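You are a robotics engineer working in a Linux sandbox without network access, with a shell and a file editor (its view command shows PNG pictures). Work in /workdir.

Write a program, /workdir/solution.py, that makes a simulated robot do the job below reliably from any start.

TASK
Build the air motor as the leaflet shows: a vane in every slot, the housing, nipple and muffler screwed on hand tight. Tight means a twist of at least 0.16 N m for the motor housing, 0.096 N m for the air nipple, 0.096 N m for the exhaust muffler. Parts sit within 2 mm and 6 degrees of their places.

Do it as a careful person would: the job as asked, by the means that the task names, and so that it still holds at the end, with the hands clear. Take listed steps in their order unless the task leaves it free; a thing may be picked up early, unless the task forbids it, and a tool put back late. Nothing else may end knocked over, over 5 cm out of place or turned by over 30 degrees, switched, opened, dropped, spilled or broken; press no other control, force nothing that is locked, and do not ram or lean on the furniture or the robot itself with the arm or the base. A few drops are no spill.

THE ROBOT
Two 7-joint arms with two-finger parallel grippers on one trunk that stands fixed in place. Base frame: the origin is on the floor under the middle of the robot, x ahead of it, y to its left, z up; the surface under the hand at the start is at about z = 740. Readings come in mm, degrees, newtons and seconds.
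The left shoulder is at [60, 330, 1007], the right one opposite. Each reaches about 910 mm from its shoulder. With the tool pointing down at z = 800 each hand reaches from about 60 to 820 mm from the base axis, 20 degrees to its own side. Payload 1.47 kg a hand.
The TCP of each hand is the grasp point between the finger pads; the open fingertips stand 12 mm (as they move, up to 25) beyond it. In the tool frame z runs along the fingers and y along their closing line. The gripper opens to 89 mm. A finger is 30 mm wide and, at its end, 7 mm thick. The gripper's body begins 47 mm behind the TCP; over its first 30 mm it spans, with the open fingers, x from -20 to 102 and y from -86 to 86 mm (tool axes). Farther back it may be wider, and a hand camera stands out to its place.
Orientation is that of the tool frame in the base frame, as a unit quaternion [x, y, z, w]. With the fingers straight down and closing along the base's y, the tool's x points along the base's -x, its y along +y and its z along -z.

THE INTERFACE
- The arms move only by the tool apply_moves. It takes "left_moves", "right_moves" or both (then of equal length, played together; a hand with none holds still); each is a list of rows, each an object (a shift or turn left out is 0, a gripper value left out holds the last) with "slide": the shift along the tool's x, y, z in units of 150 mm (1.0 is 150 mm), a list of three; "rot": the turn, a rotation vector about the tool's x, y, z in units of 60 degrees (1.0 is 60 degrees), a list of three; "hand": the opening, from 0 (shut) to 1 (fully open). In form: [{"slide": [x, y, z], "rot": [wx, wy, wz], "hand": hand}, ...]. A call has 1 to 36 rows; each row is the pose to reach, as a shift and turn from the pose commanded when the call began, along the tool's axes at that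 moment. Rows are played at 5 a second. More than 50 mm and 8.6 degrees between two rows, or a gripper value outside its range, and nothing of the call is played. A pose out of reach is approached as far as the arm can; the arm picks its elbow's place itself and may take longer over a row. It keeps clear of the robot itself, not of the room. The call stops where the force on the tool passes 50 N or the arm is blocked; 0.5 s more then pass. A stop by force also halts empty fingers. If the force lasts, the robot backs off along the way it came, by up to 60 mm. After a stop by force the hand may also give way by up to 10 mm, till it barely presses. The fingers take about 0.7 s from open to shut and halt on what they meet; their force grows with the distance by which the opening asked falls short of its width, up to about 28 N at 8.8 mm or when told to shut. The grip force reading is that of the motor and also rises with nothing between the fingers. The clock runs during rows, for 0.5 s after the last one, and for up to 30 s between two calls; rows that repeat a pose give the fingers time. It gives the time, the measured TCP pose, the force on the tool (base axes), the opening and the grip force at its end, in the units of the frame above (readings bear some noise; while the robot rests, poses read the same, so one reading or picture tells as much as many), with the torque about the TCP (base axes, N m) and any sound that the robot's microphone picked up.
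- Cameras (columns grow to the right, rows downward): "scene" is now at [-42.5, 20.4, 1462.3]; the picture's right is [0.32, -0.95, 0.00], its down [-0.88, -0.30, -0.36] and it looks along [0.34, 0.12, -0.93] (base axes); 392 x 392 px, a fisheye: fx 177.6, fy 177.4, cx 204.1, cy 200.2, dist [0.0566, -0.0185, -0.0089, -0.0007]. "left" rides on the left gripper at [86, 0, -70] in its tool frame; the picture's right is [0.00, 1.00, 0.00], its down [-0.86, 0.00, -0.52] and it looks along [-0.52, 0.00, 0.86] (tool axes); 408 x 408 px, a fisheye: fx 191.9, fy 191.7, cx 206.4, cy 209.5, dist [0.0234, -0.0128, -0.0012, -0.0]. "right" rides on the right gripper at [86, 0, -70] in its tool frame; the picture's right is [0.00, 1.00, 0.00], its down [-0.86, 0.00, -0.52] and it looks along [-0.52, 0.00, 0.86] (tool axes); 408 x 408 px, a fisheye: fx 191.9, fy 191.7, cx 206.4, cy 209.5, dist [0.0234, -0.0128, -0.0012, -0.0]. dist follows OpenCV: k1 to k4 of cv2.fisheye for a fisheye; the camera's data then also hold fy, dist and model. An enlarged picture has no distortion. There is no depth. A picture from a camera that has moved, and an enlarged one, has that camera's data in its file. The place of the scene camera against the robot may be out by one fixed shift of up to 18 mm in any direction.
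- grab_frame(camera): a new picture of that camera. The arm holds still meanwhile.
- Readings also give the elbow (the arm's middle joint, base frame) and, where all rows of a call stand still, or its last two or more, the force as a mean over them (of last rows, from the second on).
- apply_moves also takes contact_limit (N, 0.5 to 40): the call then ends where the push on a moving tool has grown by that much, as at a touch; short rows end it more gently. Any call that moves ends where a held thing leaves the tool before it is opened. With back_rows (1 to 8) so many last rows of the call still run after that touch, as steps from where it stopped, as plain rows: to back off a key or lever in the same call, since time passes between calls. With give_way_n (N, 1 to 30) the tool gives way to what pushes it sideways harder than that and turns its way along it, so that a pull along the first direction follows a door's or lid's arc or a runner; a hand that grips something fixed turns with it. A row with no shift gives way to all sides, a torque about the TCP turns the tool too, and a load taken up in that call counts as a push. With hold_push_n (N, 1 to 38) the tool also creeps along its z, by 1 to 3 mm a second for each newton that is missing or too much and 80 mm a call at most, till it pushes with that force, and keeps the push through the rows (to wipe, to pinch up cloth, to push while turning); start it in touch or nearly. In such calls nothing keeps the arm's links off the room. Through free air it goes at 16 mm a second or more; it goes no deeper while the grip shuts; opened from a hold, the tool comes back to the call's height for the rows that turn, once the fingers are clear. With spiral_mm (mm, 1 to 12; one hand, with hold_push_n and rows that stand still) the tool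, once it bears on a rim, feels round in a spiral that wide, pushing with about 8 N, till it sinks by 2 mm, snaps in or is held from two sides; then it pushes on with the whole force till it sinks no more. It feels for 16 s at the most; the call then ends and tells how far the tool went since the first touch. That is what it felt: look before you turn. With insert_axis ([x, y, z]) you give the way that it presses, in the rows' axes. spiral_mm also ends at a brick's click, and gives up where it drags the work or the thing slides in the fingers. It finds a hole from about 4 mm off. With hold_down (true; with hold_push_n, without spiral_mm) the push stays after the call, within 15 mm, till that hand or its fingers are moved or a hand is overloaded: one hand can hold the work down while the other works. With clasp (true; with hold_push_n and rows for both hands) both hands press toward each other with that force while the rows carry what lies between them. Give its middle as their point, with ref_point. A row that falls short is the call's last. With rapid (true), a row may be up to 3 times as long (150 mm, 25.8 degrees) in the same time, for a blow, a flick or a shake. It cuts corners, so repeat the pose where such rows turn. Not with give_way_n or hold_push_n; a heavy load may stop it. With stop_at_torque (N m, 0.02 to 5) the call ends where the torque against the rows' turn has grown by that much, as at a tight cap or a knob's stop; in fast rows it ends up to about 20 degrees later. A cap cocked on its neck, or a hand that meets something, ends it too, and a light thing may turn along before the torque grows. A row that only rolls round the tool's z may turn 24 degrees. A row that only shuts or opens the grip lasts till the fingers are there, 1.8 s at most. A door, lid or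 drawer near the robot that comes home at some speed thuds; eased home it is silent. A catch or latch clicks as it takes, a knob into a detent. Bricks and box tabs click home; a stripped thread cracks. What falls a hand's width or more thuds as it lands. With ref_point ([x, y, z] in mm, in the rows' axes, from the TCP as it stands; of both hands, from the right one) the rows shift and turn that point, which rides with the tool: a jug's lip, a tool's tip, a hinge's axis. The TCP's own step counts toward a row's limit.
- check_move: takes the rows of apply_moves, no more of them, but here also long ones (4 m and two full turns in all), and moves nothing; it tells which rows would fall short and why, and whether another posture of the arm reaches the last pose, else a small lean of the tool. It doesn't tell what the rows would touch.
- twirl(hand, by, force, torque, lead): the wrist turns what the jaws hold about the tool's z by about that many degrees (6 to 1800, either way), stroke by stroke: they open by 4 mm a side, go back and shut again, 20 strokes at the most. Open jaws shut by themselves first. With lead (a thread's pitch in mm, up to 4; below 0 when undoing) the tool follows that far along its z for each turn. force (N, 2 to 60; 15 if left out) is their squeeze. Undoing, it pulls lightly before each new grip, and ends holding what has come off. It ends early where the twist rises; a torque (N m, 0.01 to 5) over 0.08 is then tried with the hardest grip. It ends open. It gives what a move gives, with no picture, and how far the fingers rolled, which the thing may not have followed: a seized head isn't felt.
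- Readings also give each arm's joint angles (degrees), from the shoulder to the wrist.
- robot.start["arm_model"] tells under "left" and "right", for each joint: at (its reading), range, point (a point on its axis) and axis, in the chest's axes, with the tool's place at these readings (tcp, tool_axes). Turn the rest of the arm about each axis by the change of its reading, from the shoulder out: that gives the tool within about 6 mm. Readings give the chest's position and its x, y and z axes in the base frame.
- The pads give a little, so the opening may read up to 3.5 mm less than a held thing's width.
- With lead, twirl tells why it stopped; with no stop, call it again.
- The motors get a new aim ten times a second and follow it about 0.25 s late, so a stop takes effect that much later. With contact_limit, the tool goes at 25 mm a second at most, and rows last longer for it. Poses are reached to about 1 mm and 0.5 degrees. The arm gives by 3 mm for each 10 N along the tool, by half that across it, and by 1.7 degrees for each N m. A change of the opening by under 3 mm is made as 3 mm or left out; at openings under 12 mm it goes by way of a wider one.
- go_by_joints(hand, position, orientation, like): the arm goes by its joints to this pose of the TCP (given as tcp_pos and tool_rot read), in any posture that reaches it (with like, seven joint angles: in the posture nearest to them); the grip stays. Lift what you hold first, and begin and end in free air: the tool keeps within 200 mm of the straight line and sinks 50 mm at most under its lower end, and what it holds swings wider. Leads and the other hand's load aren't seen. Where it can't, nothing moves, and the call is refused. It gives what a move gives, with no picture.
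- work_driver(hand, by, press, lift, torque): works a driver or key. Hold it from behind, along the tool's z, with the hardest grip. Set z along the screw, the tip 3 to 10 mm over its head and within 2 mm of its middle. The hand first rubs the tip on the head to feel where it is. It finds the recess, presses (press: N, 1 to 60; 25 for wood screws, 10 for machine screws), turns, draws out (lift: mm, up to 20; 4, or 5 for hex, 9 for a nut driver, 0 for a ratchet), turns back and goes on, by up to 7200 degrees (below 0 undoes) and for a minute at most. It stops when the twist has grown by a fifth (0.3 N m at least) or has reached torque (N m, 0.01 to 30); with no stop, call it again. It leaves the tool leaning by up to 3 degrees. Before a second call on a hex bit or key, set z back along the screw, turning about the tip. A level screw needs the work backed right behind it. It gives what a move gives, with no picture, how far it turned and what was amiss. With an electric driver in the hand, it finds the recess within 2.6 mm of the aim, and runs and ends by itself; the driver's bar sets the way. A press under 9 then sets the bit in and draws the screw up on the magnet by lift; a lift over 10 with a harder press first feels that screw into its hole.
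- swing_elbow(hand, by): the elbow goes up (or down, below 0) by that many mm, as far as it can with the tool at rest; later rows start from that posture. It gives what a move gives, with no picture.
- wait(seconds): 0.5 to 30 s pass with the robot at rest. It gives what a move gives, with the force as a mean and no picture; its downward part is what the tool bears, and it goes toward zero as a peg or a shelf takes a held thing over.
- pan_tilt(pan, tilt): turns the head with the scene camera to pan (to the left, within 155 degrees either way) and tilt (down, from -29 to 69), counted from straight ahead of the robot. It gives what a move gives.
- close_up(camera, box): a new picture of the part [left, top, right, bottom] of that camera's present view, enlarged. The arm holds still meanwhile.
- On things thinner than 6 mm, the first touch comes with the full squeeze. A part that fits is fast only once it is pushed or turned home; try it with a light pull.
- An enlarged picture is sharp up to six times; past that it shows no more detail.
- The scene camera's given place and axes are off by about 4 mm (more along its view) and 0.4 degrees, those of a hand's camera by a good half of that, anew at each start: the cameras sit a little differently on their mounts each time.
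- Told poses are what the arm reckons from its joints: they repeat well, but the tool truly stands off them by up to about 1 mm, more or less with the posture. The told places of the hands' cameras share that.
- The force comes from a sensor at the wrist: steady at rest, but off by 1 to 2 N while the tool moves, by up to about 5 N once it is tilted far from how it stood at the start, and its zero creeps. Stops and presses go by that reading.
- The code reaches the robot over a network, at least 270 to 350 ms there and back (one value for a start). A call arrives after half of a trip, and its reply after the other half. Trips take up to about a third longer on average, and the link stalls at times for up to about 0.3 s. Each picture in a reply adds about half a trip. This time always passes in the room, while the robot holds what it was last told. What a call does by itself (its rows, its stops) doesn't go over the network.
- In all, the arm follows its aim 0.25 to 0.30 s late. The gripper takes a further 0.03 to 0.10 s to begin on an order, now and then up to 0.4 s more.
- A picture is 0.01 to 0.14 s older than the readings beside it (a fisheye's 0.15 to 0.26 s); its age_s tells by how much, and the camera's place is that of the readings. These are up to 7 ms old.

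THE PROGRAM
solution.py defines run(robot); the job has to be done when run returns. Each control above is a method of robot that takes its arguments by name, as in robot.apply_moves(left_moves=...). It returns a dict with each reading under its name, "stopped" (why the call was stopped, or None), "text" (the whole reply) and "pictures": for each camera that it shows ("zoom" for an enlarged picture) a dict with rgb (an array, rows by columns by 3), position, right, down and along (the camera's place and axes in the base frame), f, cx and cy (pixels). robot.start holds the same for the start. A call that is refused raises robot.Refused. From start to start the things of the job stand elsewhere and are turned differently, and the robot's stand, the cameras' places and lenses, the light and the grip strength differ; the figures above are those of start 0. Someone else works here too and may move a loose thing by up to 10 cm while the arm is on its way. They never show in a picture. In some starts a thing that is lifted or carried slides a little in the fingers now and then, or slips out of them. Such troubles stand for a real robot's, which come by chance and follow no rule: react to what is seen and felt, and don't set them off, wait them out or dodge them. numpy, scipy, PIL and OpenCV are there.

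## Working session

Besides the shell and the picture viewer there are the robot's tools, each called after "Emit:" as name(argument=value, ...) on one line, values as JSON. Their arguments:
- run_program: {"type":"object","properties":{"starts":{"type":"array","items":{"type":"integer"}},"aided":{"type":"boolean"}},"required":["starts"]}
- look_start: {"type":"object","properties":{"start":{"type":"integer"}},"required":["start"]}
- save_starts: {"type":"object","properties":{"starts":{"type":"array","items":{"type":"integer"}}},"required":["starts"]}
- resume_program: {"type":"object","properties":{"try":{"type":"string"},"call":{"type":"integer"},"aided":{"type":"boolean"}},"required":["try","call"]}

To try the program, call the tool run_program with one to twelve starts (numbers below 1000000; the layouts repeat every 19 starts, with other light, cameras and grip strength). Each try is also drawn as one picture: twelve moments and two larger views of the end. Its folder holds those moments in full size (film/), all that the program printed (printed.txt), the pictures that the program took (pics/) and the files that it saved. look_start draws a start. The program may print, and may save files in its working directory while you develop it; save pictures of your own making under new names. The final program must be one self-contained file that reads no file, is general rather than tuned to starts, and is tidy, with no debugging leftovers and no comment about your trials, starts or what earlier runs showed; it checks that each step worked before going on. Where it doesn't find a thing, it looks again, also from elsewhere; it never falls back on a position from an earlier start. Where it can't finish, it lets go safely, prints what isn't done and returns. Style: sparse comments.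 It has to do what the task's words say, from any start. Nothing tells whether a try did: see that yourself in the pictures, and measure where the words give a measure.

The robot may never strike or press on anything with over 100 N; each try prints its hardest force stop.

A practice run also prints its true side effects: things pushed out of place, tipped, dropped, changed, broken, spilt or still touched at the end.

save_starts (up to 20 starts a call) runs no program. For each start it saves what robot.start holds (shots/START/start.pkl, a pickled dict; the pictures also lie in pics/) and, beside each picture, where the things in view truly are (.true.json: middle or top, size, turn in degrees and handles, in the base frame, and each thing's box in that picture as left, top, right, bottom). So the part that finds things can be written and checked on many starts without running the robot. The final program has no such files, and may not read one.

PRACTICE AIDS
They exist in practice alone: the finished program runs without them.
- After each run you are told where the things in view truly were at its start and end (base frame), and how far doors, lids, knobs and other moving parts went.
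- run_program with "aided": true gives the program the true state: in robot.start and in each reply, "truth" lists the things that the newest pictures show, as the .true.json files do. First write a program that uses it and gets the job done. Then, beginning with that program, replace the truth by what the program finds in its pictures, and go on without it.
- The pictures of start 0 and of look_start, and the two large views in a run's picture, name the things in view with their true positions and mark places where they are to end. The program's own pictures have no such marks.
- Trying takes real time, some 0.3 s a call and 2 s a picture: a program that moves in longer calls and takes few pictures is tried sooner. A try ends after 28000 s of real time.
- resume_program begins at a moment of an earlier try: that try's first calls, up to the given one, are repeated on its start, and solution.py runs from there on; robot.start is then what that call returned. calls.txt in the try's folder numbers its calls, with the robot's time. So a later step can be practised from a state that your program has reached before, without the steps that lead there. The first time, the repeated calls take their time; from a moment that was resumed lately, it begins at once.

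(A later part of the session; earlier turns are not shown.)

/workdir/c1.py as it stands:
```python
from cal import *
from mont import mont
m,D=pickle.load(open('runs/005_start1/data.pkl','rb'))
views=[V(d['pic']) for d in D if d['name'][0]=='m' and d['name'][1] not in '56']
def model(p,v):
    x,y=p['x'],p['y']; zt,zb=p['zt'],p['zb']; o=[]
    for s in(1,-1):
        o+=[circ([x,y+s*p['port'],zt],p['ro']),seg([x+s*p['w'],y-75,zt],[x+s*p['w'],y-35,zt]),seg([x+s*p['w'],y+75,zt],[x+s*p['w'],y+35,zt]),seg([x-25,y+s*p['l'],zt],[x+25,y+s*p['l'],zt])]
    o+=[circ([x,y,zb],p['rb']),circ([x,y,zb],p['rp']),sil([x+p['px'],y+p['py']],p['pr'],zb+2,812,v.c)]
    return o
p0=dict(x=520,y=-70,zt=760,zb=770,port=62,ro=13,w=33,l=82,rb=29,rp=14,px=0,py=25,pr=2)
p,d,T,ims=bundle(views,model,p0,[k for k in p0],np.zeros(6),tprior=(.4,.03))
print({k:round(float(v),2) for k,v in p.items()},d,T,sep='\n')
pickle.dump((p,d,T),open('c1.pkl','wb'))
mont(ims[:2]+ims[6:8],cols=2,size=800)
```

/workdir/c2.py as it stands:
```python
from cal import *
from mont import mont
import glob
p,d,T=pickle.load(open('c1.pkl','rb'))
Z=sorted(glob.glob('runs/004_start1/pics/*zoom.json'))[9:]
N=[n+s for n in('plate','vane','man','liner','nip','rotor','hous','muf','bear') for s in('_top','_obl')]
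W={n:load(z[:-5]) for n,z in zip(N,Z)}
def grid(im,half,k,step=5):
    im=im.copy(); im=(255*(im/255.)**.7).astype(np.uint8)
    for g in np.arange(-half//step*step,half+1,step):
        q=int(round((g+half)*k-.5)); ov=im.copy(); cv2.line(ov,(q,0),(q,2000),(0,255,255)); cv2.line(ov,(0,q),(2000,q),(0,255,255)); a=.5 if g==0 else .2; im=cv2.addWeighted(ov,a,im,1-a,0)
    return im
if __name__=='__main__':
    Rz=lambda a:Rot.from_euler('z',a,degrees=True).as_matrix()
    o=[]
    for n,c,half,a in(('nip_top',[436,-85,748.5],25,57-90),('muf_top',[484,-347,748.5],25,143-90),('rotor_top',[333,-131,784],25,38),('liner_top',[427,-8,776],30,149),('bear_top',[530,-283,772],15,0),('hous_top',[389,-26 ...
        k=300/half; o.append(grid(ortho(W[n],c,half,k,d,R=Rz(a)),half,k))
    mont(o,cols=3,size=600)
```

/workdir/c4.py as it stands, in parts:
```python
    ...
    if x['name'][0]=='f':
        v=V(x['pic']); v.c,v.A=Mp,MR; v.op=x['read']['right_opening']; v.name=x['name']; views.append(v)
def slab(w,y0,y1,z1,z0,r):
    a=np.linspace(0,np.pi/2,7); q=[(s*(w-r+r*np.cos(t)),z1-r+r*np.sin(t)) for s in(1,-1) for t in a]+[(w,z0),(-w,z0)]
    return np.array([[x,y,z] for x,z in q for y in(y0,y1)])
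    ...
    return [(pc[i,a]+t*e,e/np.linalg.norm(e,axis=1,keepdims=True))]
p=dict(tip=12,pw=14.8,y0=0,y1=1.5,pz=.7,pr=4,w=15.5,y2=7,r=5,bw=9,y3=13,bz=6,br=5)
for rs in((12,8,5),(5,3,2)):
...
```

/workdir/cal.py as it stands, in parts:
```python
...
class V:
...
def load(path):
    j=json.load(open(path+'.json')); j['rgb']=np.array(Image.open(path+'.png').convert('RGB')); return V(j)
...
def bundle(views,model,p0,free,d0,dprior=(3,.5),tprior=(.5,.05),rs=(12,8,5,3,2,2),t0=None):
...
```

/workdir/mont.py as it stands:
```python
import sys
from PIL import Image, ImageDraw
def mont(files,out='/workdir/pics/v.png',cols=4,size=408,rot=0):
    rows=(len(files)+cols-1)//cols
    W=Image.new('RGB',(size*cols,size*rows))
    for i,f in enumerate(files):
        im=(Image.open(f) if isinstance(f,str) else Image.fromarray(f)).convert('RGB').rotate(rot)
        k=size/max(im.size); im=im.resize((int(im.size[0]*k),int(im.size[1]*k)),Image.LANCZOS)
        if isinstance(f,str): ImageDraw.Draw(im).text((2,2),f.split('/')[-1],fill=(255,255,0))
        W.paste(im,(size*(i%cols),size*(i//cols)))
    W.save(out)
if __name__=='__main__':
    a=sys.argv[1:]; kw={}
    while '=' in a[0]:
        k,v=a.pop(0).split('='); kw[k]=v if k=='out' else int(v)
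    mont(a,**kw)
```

```bash
cd /workdir; head -20 runs/007_start1/printed.txt | cut -c1-200; cat > c7.py <<'E'
from cal import *
from mont import mont
import sys
p0,_,_=pickle.load(open('c1.pkl','rb'))
exec(open('c1.py').read().split('def model')[1].split('p0=')[0].join(['def model','']))
m,D=pickle.load(open('runs/007_start1/data.pkl','rb'))
out={}
for h,d0 in(('right',[1.7,.6,.3,-.1,.05,-.27]),('left',[-2.2,1.9,-1,0,0,0])):
    X=[x for x in D if x['name'].startswith(h+'_m')]
    views=[V(x['pic']) for x in X]
    p,d,T,ims=bundle(views,model,dict(p0,zt=762,zb=774),['x','y','zt','zb','px','py','pr','ro','w','l','port'],np.array(d0),tprior=(.3,.03),rs=(8,5,3,2,2))
    Ms=[];Rs=[]
    for x,v in zip(X,views):
        R=Rot.from_quat(x['read'][h+'_tool_rot']).as_matrix(); Ms.append(R.T@(v.c-x['read'][h+'_tcp_pos'])); Rs.append(R.T@v.A)
    Mp=np.mean(Ms,0); MR=Rot.from_matrix(Rs).mean().as_matrix()
    print(h,{k:round(float(v),2) for k,v in p.items()},d,T[:,:3].T,sep='\n')
    out[h]=(Mp+MR@d[:3],MR@Rot.from_rotvec(d[3:],degrees=True).as_matrix())
    print('told',Mp,np.std(Ms,0),MR.T.round(4).tolist(),'true',out[h][0],out[h][1].T.round(4).tolist())
pickle.dump(out,open('c7.pkl','wb'))
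E
python3 c7.py; python3 mont.py cols=1 size=700 rot=180 runs/007_start1/leafside.png
```

```text
[ -6.00568519 -40.23124889  -6.71422107 145.67214243  -4.50228854
  74.41061167 -99.90658372]
2.1 [-4.7, -40.1, -7.8, 145.5, -5.2, 74.7, -99.2] [329.6, 400.6, 999.7]
[ -5.99305865 -40.17714434  -6.6917865  145.63058811  -4.48192415
  74.40507596 -99.93014117]
5.0 [-4.7, -40.3, -7.9, 145.7, -5.1, 74.5, -99.4] [329.6, -400.3, 999.9]
right [421.4, -151.0, 899.6] [9.5, -7.9, 16.7, 137.0, 2.5, 50.6, -65.6] [ 13.  -8.  13. 137.   2.  51. -65.] [67.0, -314.0, 1304.1] [-0.2 -0.3  0.2]
right [501.2, -70.4, 878.7] [12.8, 14.5, 18.9, 114.8, -6.3, 51.8, -55.0] [ 16.  14.  15. 115.  -5.  52. -56.] [174.9, -287.2, 1278.1] [-0.2 -0.   0.2]
right [501.6, -70.5, 879.6] [2.3, 15.7, 30.1, 114.7, -10.0, 52.2, -142.1] [  16.   14.   15.  115.   -5.   52. -146.] [182.0, -299.2, 1277.0] [-0.7  0.3 -0.2]
right [501.5, -70.7, 879.1] [2.4, 30.3, 30.0, 93.7, -4.7, 77.0, -147.0] [  15.   28.   14.   94.    3.   77. -152.] [246.0, -296.2, 1237.0] [-0.3  0.5  0.3]
right [501.4, -70.8, 879.4] [8.3, 14.8, 23.6, 114.9, -7.6, 51.7, -98.8] [  16.   14.   15.  115.   -5.   51. -101.] [176.9, -292.0, 1278.0] [-0.1  0.5  0. ]
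right [500.9, -70.4, 879.6] [23.8, 23.0, 15.4, 101.6, -22.8, 70.8, -40.8] [ 23.  23.  17. 102. -23.  71. -40.] [202.0, -251.9, 1256.9] [ 0.4 -0.6  0.1]
right [500.9, -70.3, 879.5] [13.4, 14.4, 18.3, 114.8, -6.2, 51.8, -55.0] [ 17.  14.  15. 115.  -5.  52. -56.] [174.1, -286.0, 1278.9] [ 0.1 -0.  -0.2]
right [501.7, -70.7, 879.6] [-2.4, 10.0, 25.2, 126.3, 38.5, 39.3, -96.9] [ 10.   9.  13. 126.  41.  41. -99.] [157.9, -312.0, 1287.0] [ 0.3 -0.6  0.3]
right [501.6, -71.0, 879.2] [16.2, 14.2, 15.2, 114.8, -5.1, 51.8, -10.6] [ 16.  14.  15. 115.  -5.  52. -11.] [172.1, -282.9, 1279.1] [-0.4 -0.1 -0. ]
right [501.7, -70.6, 879.4] [20.8, 14.0, 10.3, 114.7, -3.4, 51.7, 33.0] [ 17.  14.  15. 115.  -5.  52.  34.] [170.0, -277.8, 1278.9] [-0.   0.1  0.1]
right [501.4, -70.2, 879.5] [25.4, 13.7, 5.4, 115.0, -1.9, 51.4, 77.1] [ 17.  14.  15. 115.  -5.  52.  79.] [166.1, -274.0, 1279.0] [-0.2 -0.7 -0.3]
right [501.5, -70.5, 879.4] [29.8, 13.7, 0.7, 114.9, -0.3, 51.5, 120.9] [ 17.  14.  15. 115.  -5.  52. 124.] [164.0, -270.1, 1278.8] [-0.2 -0.2 -0.2]
right [601.3, -100.9, 899.2] [13.5, 26.4, 11.5, 93.5, -5.9, 60.7, -18.1] [ 14.  26.  11.  93.  -5.  61. -18.] [229.0, -279.0, 1247.0] [-0.4  0.   0.2]
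right [449.6, -450.8, 800.3] [-14.0, 5.7, -3.2, 141.6, 0.7, 32.6, -62.5] [ -9.   6.  -8. 142.   2.  33. -63.] [138.0, -353.1, 1293.1] [-0.1 -0.2  0.1]
right
{'x': 520.06, 'y': -69.57, 'zt': 761.06, 'zb': 772.67, 'port': 66.19, 'ro': 13.15, 'w': 32.88, 'l': 81.95, 'rb': 28.68, 'rp': 14.15, 'px': 0.0, 'py': 24.67, 'pr': 1.8}
[ 1.9  -0.13  0.22 -0.28  0.17 -0.24]
[[ 0.04 -0.02 -0.18  0.17 -0.    0.15 -0.01 -0.03 -0.12  0.01]
 [-0.18  0.06 -0.02 -0.05  0.12 -0.06  0.02  0.09  0.04 -0.02]
 [-0.19 -0.13 -0.11  0.05  0.14  0.12  0.22 -0.05  0.08 -0.12]]
told [ 85.69  -0.05 -69.67] [0.27 0.29 0.16] [[0.0019, 1.0, 0.0], [-0.8564, 0.0017, -0.5164], [-0.5164, 0.0009, 0.8564]] true [ 85.69   1.85 -69.42] [[0.0071, 1.0, -0.0002], [-0.8538, 0.0059, -0.5205], [-0.5205, 0.0039, 0.8539]]
left
{'x': 519.41, 'y': -68.04, 'zt': 763.53, 'zb': 775.3, 'port': 66.16, 'ro': 13.18, 'w': 32.83, 'l': 81.89, 'rb': 28.68, 'rp': 14.15, 'px': -0.03, 'py': 24.57, 'pr': 1.81}
[-0.86  1.64 -4.01 -0.09  0.22  0.1 ]
[[-0.17 -0.1   0.21 -0.19 -0.02  0.33 -0.06 -0.12  0.13 -0.01]
 [-0.12  0.08 -0.17  0.14  0.08  0.2  -0.06 -0.27 -0.02  0.13]
 [ 0.05 -0.11 -0.03 -0.19 -0.29  0.07 -0.06  0.1   0.22  0.24]]
told [ 85.48   0.14 -71.84] [0.72 0.75 0.23] [[0.0017, 1.0, -0.0006], [-0.8557, 0.0011, -0.5175], [-0.5175, 0.0014, 0.8557]] true [ 86.15  -0.73 -76.12] [[0.0022, 1.0, -0.0048], [-0.8548, -0.0006, -0.5189], [-0.5189, 0.0052, 0.8548]]
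```

View /workdir/pics/v.png

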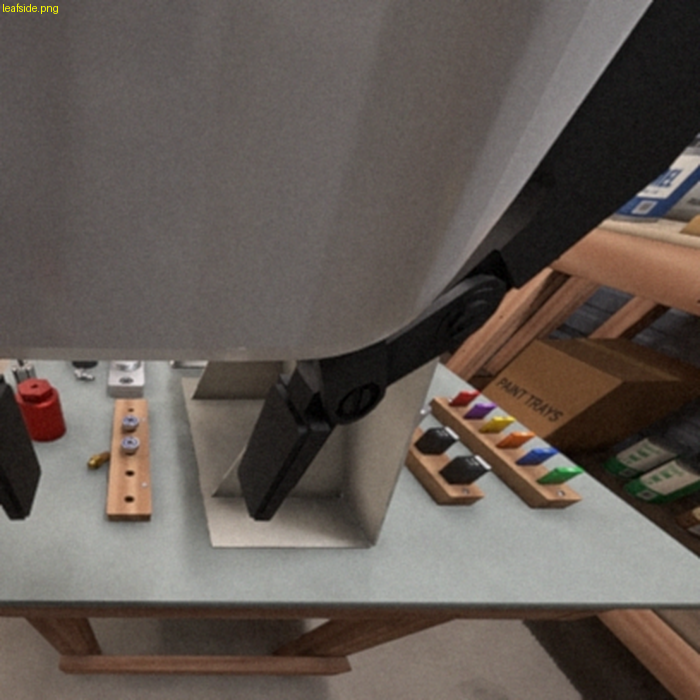

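```bash
cd /workdir; cat > c8.py <<'E'
from cal import *
from mont import mont
p0,_,_=pickle.load(open('c1.pkl','rb'))
exec(open('c1.py').read().split('def model')[1].split('p0=')[0].join(['def model','']))
m,D=pickle.load(open('runs/007_start1/data.pkl','rb'))
old=pickle.load(open('c7.pkl','rb')); out={}
for h in('right','left'):
    X=[x for x in D if x['name'].startswith(h+'_m')]
    views=[V(x['pic']) for x in X]; Mp,MR=old[h]
    A=[];B=[]
    for x,v in zip(X,views):
        R=Rot.from_quat(x['read'][h+'_tool_rot']).as_matrix(); A.append(np.c_[R,np.eye(3)]); B.append(v.c-x['read'][h+'_tcp_pos'])
        v.c=x['read'][h+'_tcp_pos']+R@Mp; v.A=R@MR
    s=np.linalg.lstsq(np.vstack(A),np.concatenate(B),rcond=None)[0]; print('mount+offset',s,np.std(np.vstack(A)@s-np.concatenate(B)))
    p,d,T,ims=bundle(views,model,dict(p0,zt=762,zb=774),['x','y','zt','zb','px','py','pr','ro','w','l','port'],np.zeros(6),tprior=(.3,.05),rs=(10,8,5,3,2,2))
    print(h,{k:round(float(v),2) for k,v in p.items()},d,T.T,sep='\n')
    out[h]=(Mp+MR@d[:3],MR@Rot.from_rotvec(d[3:],degrees=True).as_matrix())
    print('true',out[h][0],out[h][1].T.round(4).tolist())
pickle.dump(out,open('c8.pkl','wb'))
E
python3 c8.py; cat > c9.py <<'E'
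from cal import *
from mont import mont
from scipy.spatial import ConvexHull
s=open('c4.py').read(); exec(s[s.index('def slab'):s.index('p=dict(tip=12')])
m,D=pickle.load(open('runs/007_start1/data.pkl','rb')); out=pickle.load(open('c8.pkl','rb')); o=[]
for h in('right','left'):
    views=[]
    for x in D:
        if x['name'].startswith(h+'_f'):
            v=V(x['pic']); v.c,v.A=out[h]; v.op=89 if x['read'][h+'_opening']>80 else 0; views.append(v)
    p=dict(tip=12.2,pw=15,y0=0,y1=1.1,pz=.5,pr=3.5,w=16,y2=5.93,r=4.5,bw=8,y3=12.8,bz=8.2,br=5); d=np.zeros(6)
    for rs,free,pr in(((20,12,8),[],(1,.001)),((5,3,2),1,(1,.001)),((3,2,2),1,(1,.001))):
        for v in views: v.__dict__.pop('sel',0)
        p,d,T,ims=bundle(views,model,p,[k for k in p if k not in('tip','br','bw','w','pw')] if free else [],d,dprior=pr,tprior=(.02,.002),rs=rs)
        print(h,{k:round(float(v),2) for k,v in p.items()},out[h][1]@d[:3],out[h][0]+out[h][1]@d[:3])
    o+=ims
mont(o,cols=3,size=500)
E
python3 c9.py
```

```text
mount+offset [ 85.66   0.01 -70.46  -0.26   0.25  -0.79] 0.11916987538939722
right
{'x': 520.17, 'y': -70.17, 'zt': 761.57, 'zb': 773.19, 'port': 66.19, 'ro': 13.15, 'w': 32.88, 'l': 81.96, 'rb': 28.68, 'rp': 14.15, 'px': 0.02, 'py': 24.73, 'pr': 1.79}
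[-0.01  0.38 -0.39 -0.    0.01  0.01]
[[ 0.03  0.07 -0.06  0.05  0.11 -0.02 -0.07 -0.01  0.02 -0.11]
 [ 0.01 -0.06 -0.06  0.01  0.03  0.05  0.05 -0.01  0.02 -0.05]
 [-0.09 -0.1  -0.22  0.02 -0.01  0.03  0.17  0.1   0.12 -0.02]
 [ 0.02  0.01 -0.03 -0.02 -0.01  0.03  0.02 -0.    0.01 -0.  ]
 [ 0.02  0.    0.03  0.   -0.    0.    0.02  0.01  0.   -0.  ]
 [ 0.01 -0.05  0.01  0.01  0.01 -0.03  0.01 -0.02  0.    0.03]]
true [ 85.57   1.84 -69.95] [[0.007, 1.0, -0.0004], [-0.8538, 0.0057, -0.5205], [-0.5205, 0.004, 0.8539]]
mount+offset [ 85.58  -0.01 -69.99  -0.49   0.82   1.9 ] 0.14723062413402924
left
{'x': 519.81, 'y': -69.26, 'zt': 762.18, 'zb': 773.92, 'port': 66.15, 'ro': 13.17, 'w': 32.82, 'l': 81.88, 'rb': 28.68, 'rp': 14.15, 'px': -0.0, 'py': 24.66, 'pr': 1.82}
[-0.18 -1.04  1.01 -0.04  0.01  0.02]
[[-0.02 -0.06  0.1  -0.32 -0.03  0.42 -0.09  0.01  0.08 -0.09]
 [ 0.01  0.08 -0.11  0.03  0.06  0.05  0.01 -0.07 -0.04 -0.02]
 [ 0.01 -0.13 -0.09 -0.17 -0.13  0.2   0.04  0.06 -0.03  0.25]
 [-0.02 -0.01 -0.01 -0.01 -0.01  0.02 -0.02 -0.03 -0.   -0.02]
 [ 0.01  0.02 -0.    0.03  0.   -0.04  0.02  0.01 -0.    0.  ]
 [ 0.05  0.05 -0.02  0.01  0.05 -0.01 -0.01 -0.04 -0.04 -0.01]]
true [ 86.51  -0.9  -74.72] [[0.0021, 1.0, -0.0051], [-0.8545, -0.0009, -0.5195], [-0.5195, 0.0054, 0.8544]]
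right {'tip': 12.2, 'pw': 15.0, 'y0': 0.0, 'y1': 1.1, 'pz': 0.5, 'pr': 3.5, 'w': 16.0, 'y2': 5.93, 'r': 4.5, 'bw': 8.0, 'y3': 12.8, 'bz': 8.2, 'br': 5.0} [-1.26 -0.11  0.96] [ 84.31   1.73 -68.99]
right {'tip': 12.2, 'pw': 15.0, 'y0': -0.44, 'y1': 1.13, 'pz': 1.13, 'pr': 3.26, 'w': 16.0, 'y2': 5.95, 'r': 5.15, 'bw': 8.0, 'y3': 12.82, 'bz': 9.16, 'br': 5.0} [-1.53 -0.12  0.93] [ 84.04   1.72 -69.02]
right {'tip': 12.2, 'pw': 15.0, 'y0': -0.44, 'y1': 1.13, 'pz': 1.02, 'pr': 2.85, 'w': 16.0, 'y2': 5.95, 'r': 5.0, 'bw': 8.0, 'y3': 12.82, 'bz': 9.06, 'br': 5.0} [-1.53 -0.12  1.04] [ 84.04   1.72 -68.91]
left {'tip': 12.2, 'pw': 15.0, 'y0': 0.0, 'y1': 1.1, 'pz': 0.5, 'pr': 3.5, 'w': 16.0, 'y2': 5.93, 'r': 4.5, 'bw': 8.0, 'y3': 12.8, 'bz': 8.2, 'br': 5.0} [-1.08 -0.08  1.25] [ 85.43  -0.99 -73.47]
left {'tip': 12.2, 'pw': 15.0, 'y0': -0.44, 'y1': 1.12, 'pz': 1.39, 'pr': 3.0, 'w': 16.0, 'y2': 5.93, 'r': 5.6, 'bw': 8.0, 'y3': 12.8, 'bz': 9.44, 'br': 5.0} [-1.44 -0.12  1.04] [ 85.07  -1.03 -73.68]
left {'tip': 12.2, 'pw': 15.0, 'y0': -0.44, 'y1': 1.13, 'pz': 1.4, 'pr': 3.17, 'w': 16.0, 'y2': 5.94, 'r': 5.6, 'bw': 8.0, 'y3': 12.8, 'bz': 9.45, 'br': 5.0} [-1.44 -0.12  1.03] [ 85.07  -1.03 -73.69]
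```

```bash
cd /workdir && ls -la && cat src/a_geom.py && cat kin.py && cat lib0.py
```

```text
total 112
drwxr-xr-x  8 agent agent 4096 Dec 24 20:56 .
drwxr-xr-x 22 root  root  4096 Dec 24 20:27 ..
drwxr-xr-x  2 agent agent 4096 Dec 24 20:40 __pycache__
-rw-r--r--  1 agent agent 1326 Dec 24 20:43 c1.pkl
-rw-r--r--  1 agent agent  875 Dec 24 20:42 c1.py
-rw-r--r--  1 agent agent 1072 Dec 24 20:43 c2.py
-rw-r--r--  1 agent agent 2098 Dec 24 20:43 c3.py
-rw-r--r--  1 agent agent 3192 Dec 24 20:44 c4.py
-rw-r--r--  1 agent agent 2706 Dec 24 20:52 c5.py
-rw-r--r--  1 agent agent  562 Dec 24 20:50 c6.py
-rw-r--r--  1 agent agent  457 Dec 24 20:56 c7.pkl
-rw-r--r--  1 agent agent 1094 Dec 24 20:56 c7.py
-rw-r--r--  1 agent agent  457 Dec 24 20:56 c8.pkl
-rw-r--r--  1 agent agent 1155 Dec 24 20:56 c8.py
-rw-r--r--  1 agent agent  986 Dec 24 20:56 c9.py
-rw-r--r--  1 agent agent 4452 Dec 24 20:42 cal.py
-rw-r--r--  1 agent agent 1059 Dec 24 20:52 kin.py
-rw-r--r--  1 agent agent  670 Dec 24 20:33 layouts.py
-rw-r--r--  1 agent agent 3435 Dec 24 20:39 lib0.py
-rw-r--r--  1 agent agent  734 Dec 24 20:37 mont.py
drwxr-xr-x  2 agent agent 4096 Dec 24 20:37 pics
drwxr-xr-x  8 agent agent 4096 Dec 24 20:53 runs
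drwxr-xr-x 21 agent agent 4096 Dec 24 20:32 shots
-rw-r--r--  1 agent agent 1928 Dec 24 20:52 solution.py
drwxr-xr-x  2 agent agent 4096 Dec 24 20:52 src
drwxr-xr-x  3 agent agent 4096 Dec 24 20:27 start0
"""Builds the air motor with two arms, guided by edge models of the parts in the hand cameras."""
import math
from itertools import product

import cv2
import numpy as np
from scipy.spatial.transform import Rotation

inv = np.linalg.inv
norm = np.linalg.norm
X, Y, Z = np.eye(3)


class Trouble(Exception):
    """A step did not work and may be tried again."""


# ---------------------------------------------------------------- poses (4 x 4, mm and degrees)

def pose(p=(0, 0, 0), R=np.eye(3)):
    T = np.eye(4)
    T[:3, :3], T[:3, 3] = R, p
    return T


def shift(x=0.0, y=0.0, z=0.0):
    return pose((x, y, z))


def turn(vector):
    return pose(R=cv2.Rodrigues(np.radians(np.asarray(vector, float)))[0])


def turn_of(T):
    return Rotation.from_matrix(T[:3, :3]).as_rotvec(degrees=True)


def apply(T, points):
    return np.asarray(points, float) @ T[:3, :3].T + T[:3, 3]


def unit(v):
    return v / (norm(v, axis=-1, keepdims=True) + 1e-12)


def angle(a, b):
    return math.degrees(math.acos(np.clip(unit(a) @ unit(b), -1, 1)))


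def heading(v):
    return math.degrees(math.atan2(v[1], v[0]))


def wrap(degrees, period=360):
    return (degrees + period / 2) % period - period / 2


def aim(yaw=0.0, pitch=0.0):
    """Tool turned downward; at yaw 0 the camera is on the -x side and pitch leans the fingers to +x."""
    return turn(Z * yaw) @ turn(Y * (180 - pitch))
exec(open('/workdir/src/a_geom.py').read())
class Chain:
    def __init__(s,start,side):
        m=start['arm_model'][side]
        chest=pose(start['chest position'],np.array(start['chest axes']).T)
        s.at=np.array(m['at']); s.range=np.array(m['range'])
        s.points=apply(chest,m['point']); s.axes=unit(np.array(m['axis'])@chest[:3,:3].T)
        s.tool=chest@pose(m['tcp'],np.array(m['tool_axes']).T)
    def forward(s,q):
        T=np.eye(4); P=[];A=[]
        for p,a,d in zip(s.points,s.axes,q-s.at):
            P.append(apply(T,p)); A.append(T[:3,:3]@a)
            S=turn(a*d); S[:3,3]=p-S[:3,:3]@p; T=T@S
        return T@s.tool,np.array(P),np.array(A)
    def solve(s,goal,q,n=40):
        q=np.array(q,float)
        for _ in range(n):
            T,P,A=s.forward(q)
            e=np.r_[(goal[:3,3]-T[:3,3])/300,np.radians(turn_of(goal@inv(T)))]
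            if norm(e)<1e-3: return q
            J=np.c_[np.cross(A,T[:3,3]-P)/300,A].T
            dq=np.degrees(J.T@np.linalg.solve(J@J.T+1e-3*np.eye(6),e)); q+=dq*min(1,25/abs(dq).max())
import numpy as np, cv2, math
from scipy.spatial.transform import Rotation as Rot
from PIL import Image

def unit(v):
    v=np.asarray(v,float); return v/np.linalg.norm(v)
def down(yaw=0.0, pitch=0.0):
    return (Rot.from_euler('z',yaw,degrees=True)*Rot.from_euler('y',-pitch,degrees=True)*Rot.from_quat([0,1,0,0])).as_matrix()
def project(pic,P):
    P=np.asarray(P,float)-pic['position']
    x,y,z=P@pic['right'],P@pic['down'],P@pic['along']
    if pic.get('model')=='fisheye':
        r=np.hypot(x,y)+1e-12; th=np.arctan2(r,z); k=pic['dist']
        d=th*(1+k[0]*th**2+k[1]*th**4+k[2]*th**6+k[3]*th**8)
        return np.stack([pic['cx']+pic['f']*d*x/r,pic['cy']+pic['fy']*d*y/r],-1)
    return np.stack([pic['cx']+pic['f']*x/z,pic['cy']+pic.get('fy',pic['f'])*y/z],-1)
class Bot:
    def __init__(s,robot):
        s.r=robot; s.last=robot.start
        s.cmd={h:s.meas(h) for h in('left','right')}
    def meas(s,h):
        return np.array(s.last[h+'_tcp_pos'],float),Rot.from_quat(s.last[h+'_tool_rot']).as_matrix()
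    def go(s,h,p=None,R=None,hand=None,step=45,astep=8,hold=0,**kw):
        p0,R0=s.cmd[h]
        p=p0 if p is None else np.asarray(p,float); R=R0 if R is None else R
        d=R0.T@(p-p0); w=Rot.from_matrix(R0.T@R).as_rotvec(degrees=True)
        n=max(1,math.ceil(np.linalg.norm(d)/step),math.ceil(np.linalg.norm(w)/astep))
        if n+hold>36:
            s.go(h,(p+p0)/2,R0@Rot.from_rotvec(w/2,degrees=True).as_matrix(),hand,step,astep,**kw)
            return s.go(h,p,R,hand,step,astep,hold,**kw)
        rows=[]
        for i in list(range(1,n+1))+[n]*hold:
            row={'slide':(d*i/n/150).tolist(),'rot':(w*i/n/60).tolist()}
            if hand is not None: row['hand']=hand
            rows.append(row)
        s.last=s.r.apply_moves(**{h+'_moves':rows},**kw)
        s.cmd[h]=(p,R)
        pm,Rm=s.meas(h)
        if s.last['stopped'] or np.linalg.norm(pm-p)>3:
            print('STOP',s.last['stopped'],p,pm); s.cmd[h]=(pm,Rm)
        return s.last
    def zoom(s,cam,P,half,name=None):
        pic=s.r.grab_frame(camera=cam)['pictures'][cam]
        u,v=project(pic,P)
        z=s.r.close_up(camera=cam,box=[int(u-half),int(v-half),int(u+half),int(v+half)])
        if name: Image.fromarray(z['pictures']['zoom']['rgb']).save(name+'.png')
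        return z['pictures']['zoom']

import pickle
class Cal(Bot):
    def __init__(s,robot):
        super().__init__(robot); s.data=[]; s.mount={}
        for h in('left','right'):
            p,R=s.meas(h); c=robot.start['pictures'][h]
            s.mount[h]=dict(c,position=R.T@(c['position']-p),right=R.T@c['right'],down=R.T@c['down'],along=R.T@c['along'])
    def shot(s,h,P,rad,name,tool=False):
        p,R=s.meas(h); m=s.mount[h]
        Q=np.asarray(P,float) if tool else R.T@(np.asarray(P,float)-p)
        u,v=project(m,Q); half=max(34,rad/np.linalg.norm(Q-m['position'])*192)
        u=np.clip(u,half,408-half); v=np.clip(v,half,408-half)
        r=s.r.close_up(camera=h,box=[int(u-half),int(v-half),int(u-half)+int(2*half),int(v-half)+int(2*half)])
        z=r['pictures']['zoom']
        s.data.append(dict(name=name,hand=h,pic=z,read={k:v for k,v in s.last.items() if k!='pictures'},text=r['text']))
        Image.fromarray(z['rgb']).save(name+'.png')
    def save(s):
        pickle.dump((s.mount,s.data),open('data.pkl','wb'))
def cam_at(P,R,dist,dirn):
    c=np.asarray(P,float)-unit(dirn)*dist
    return c-R@np.array([86,0,-70.])
```

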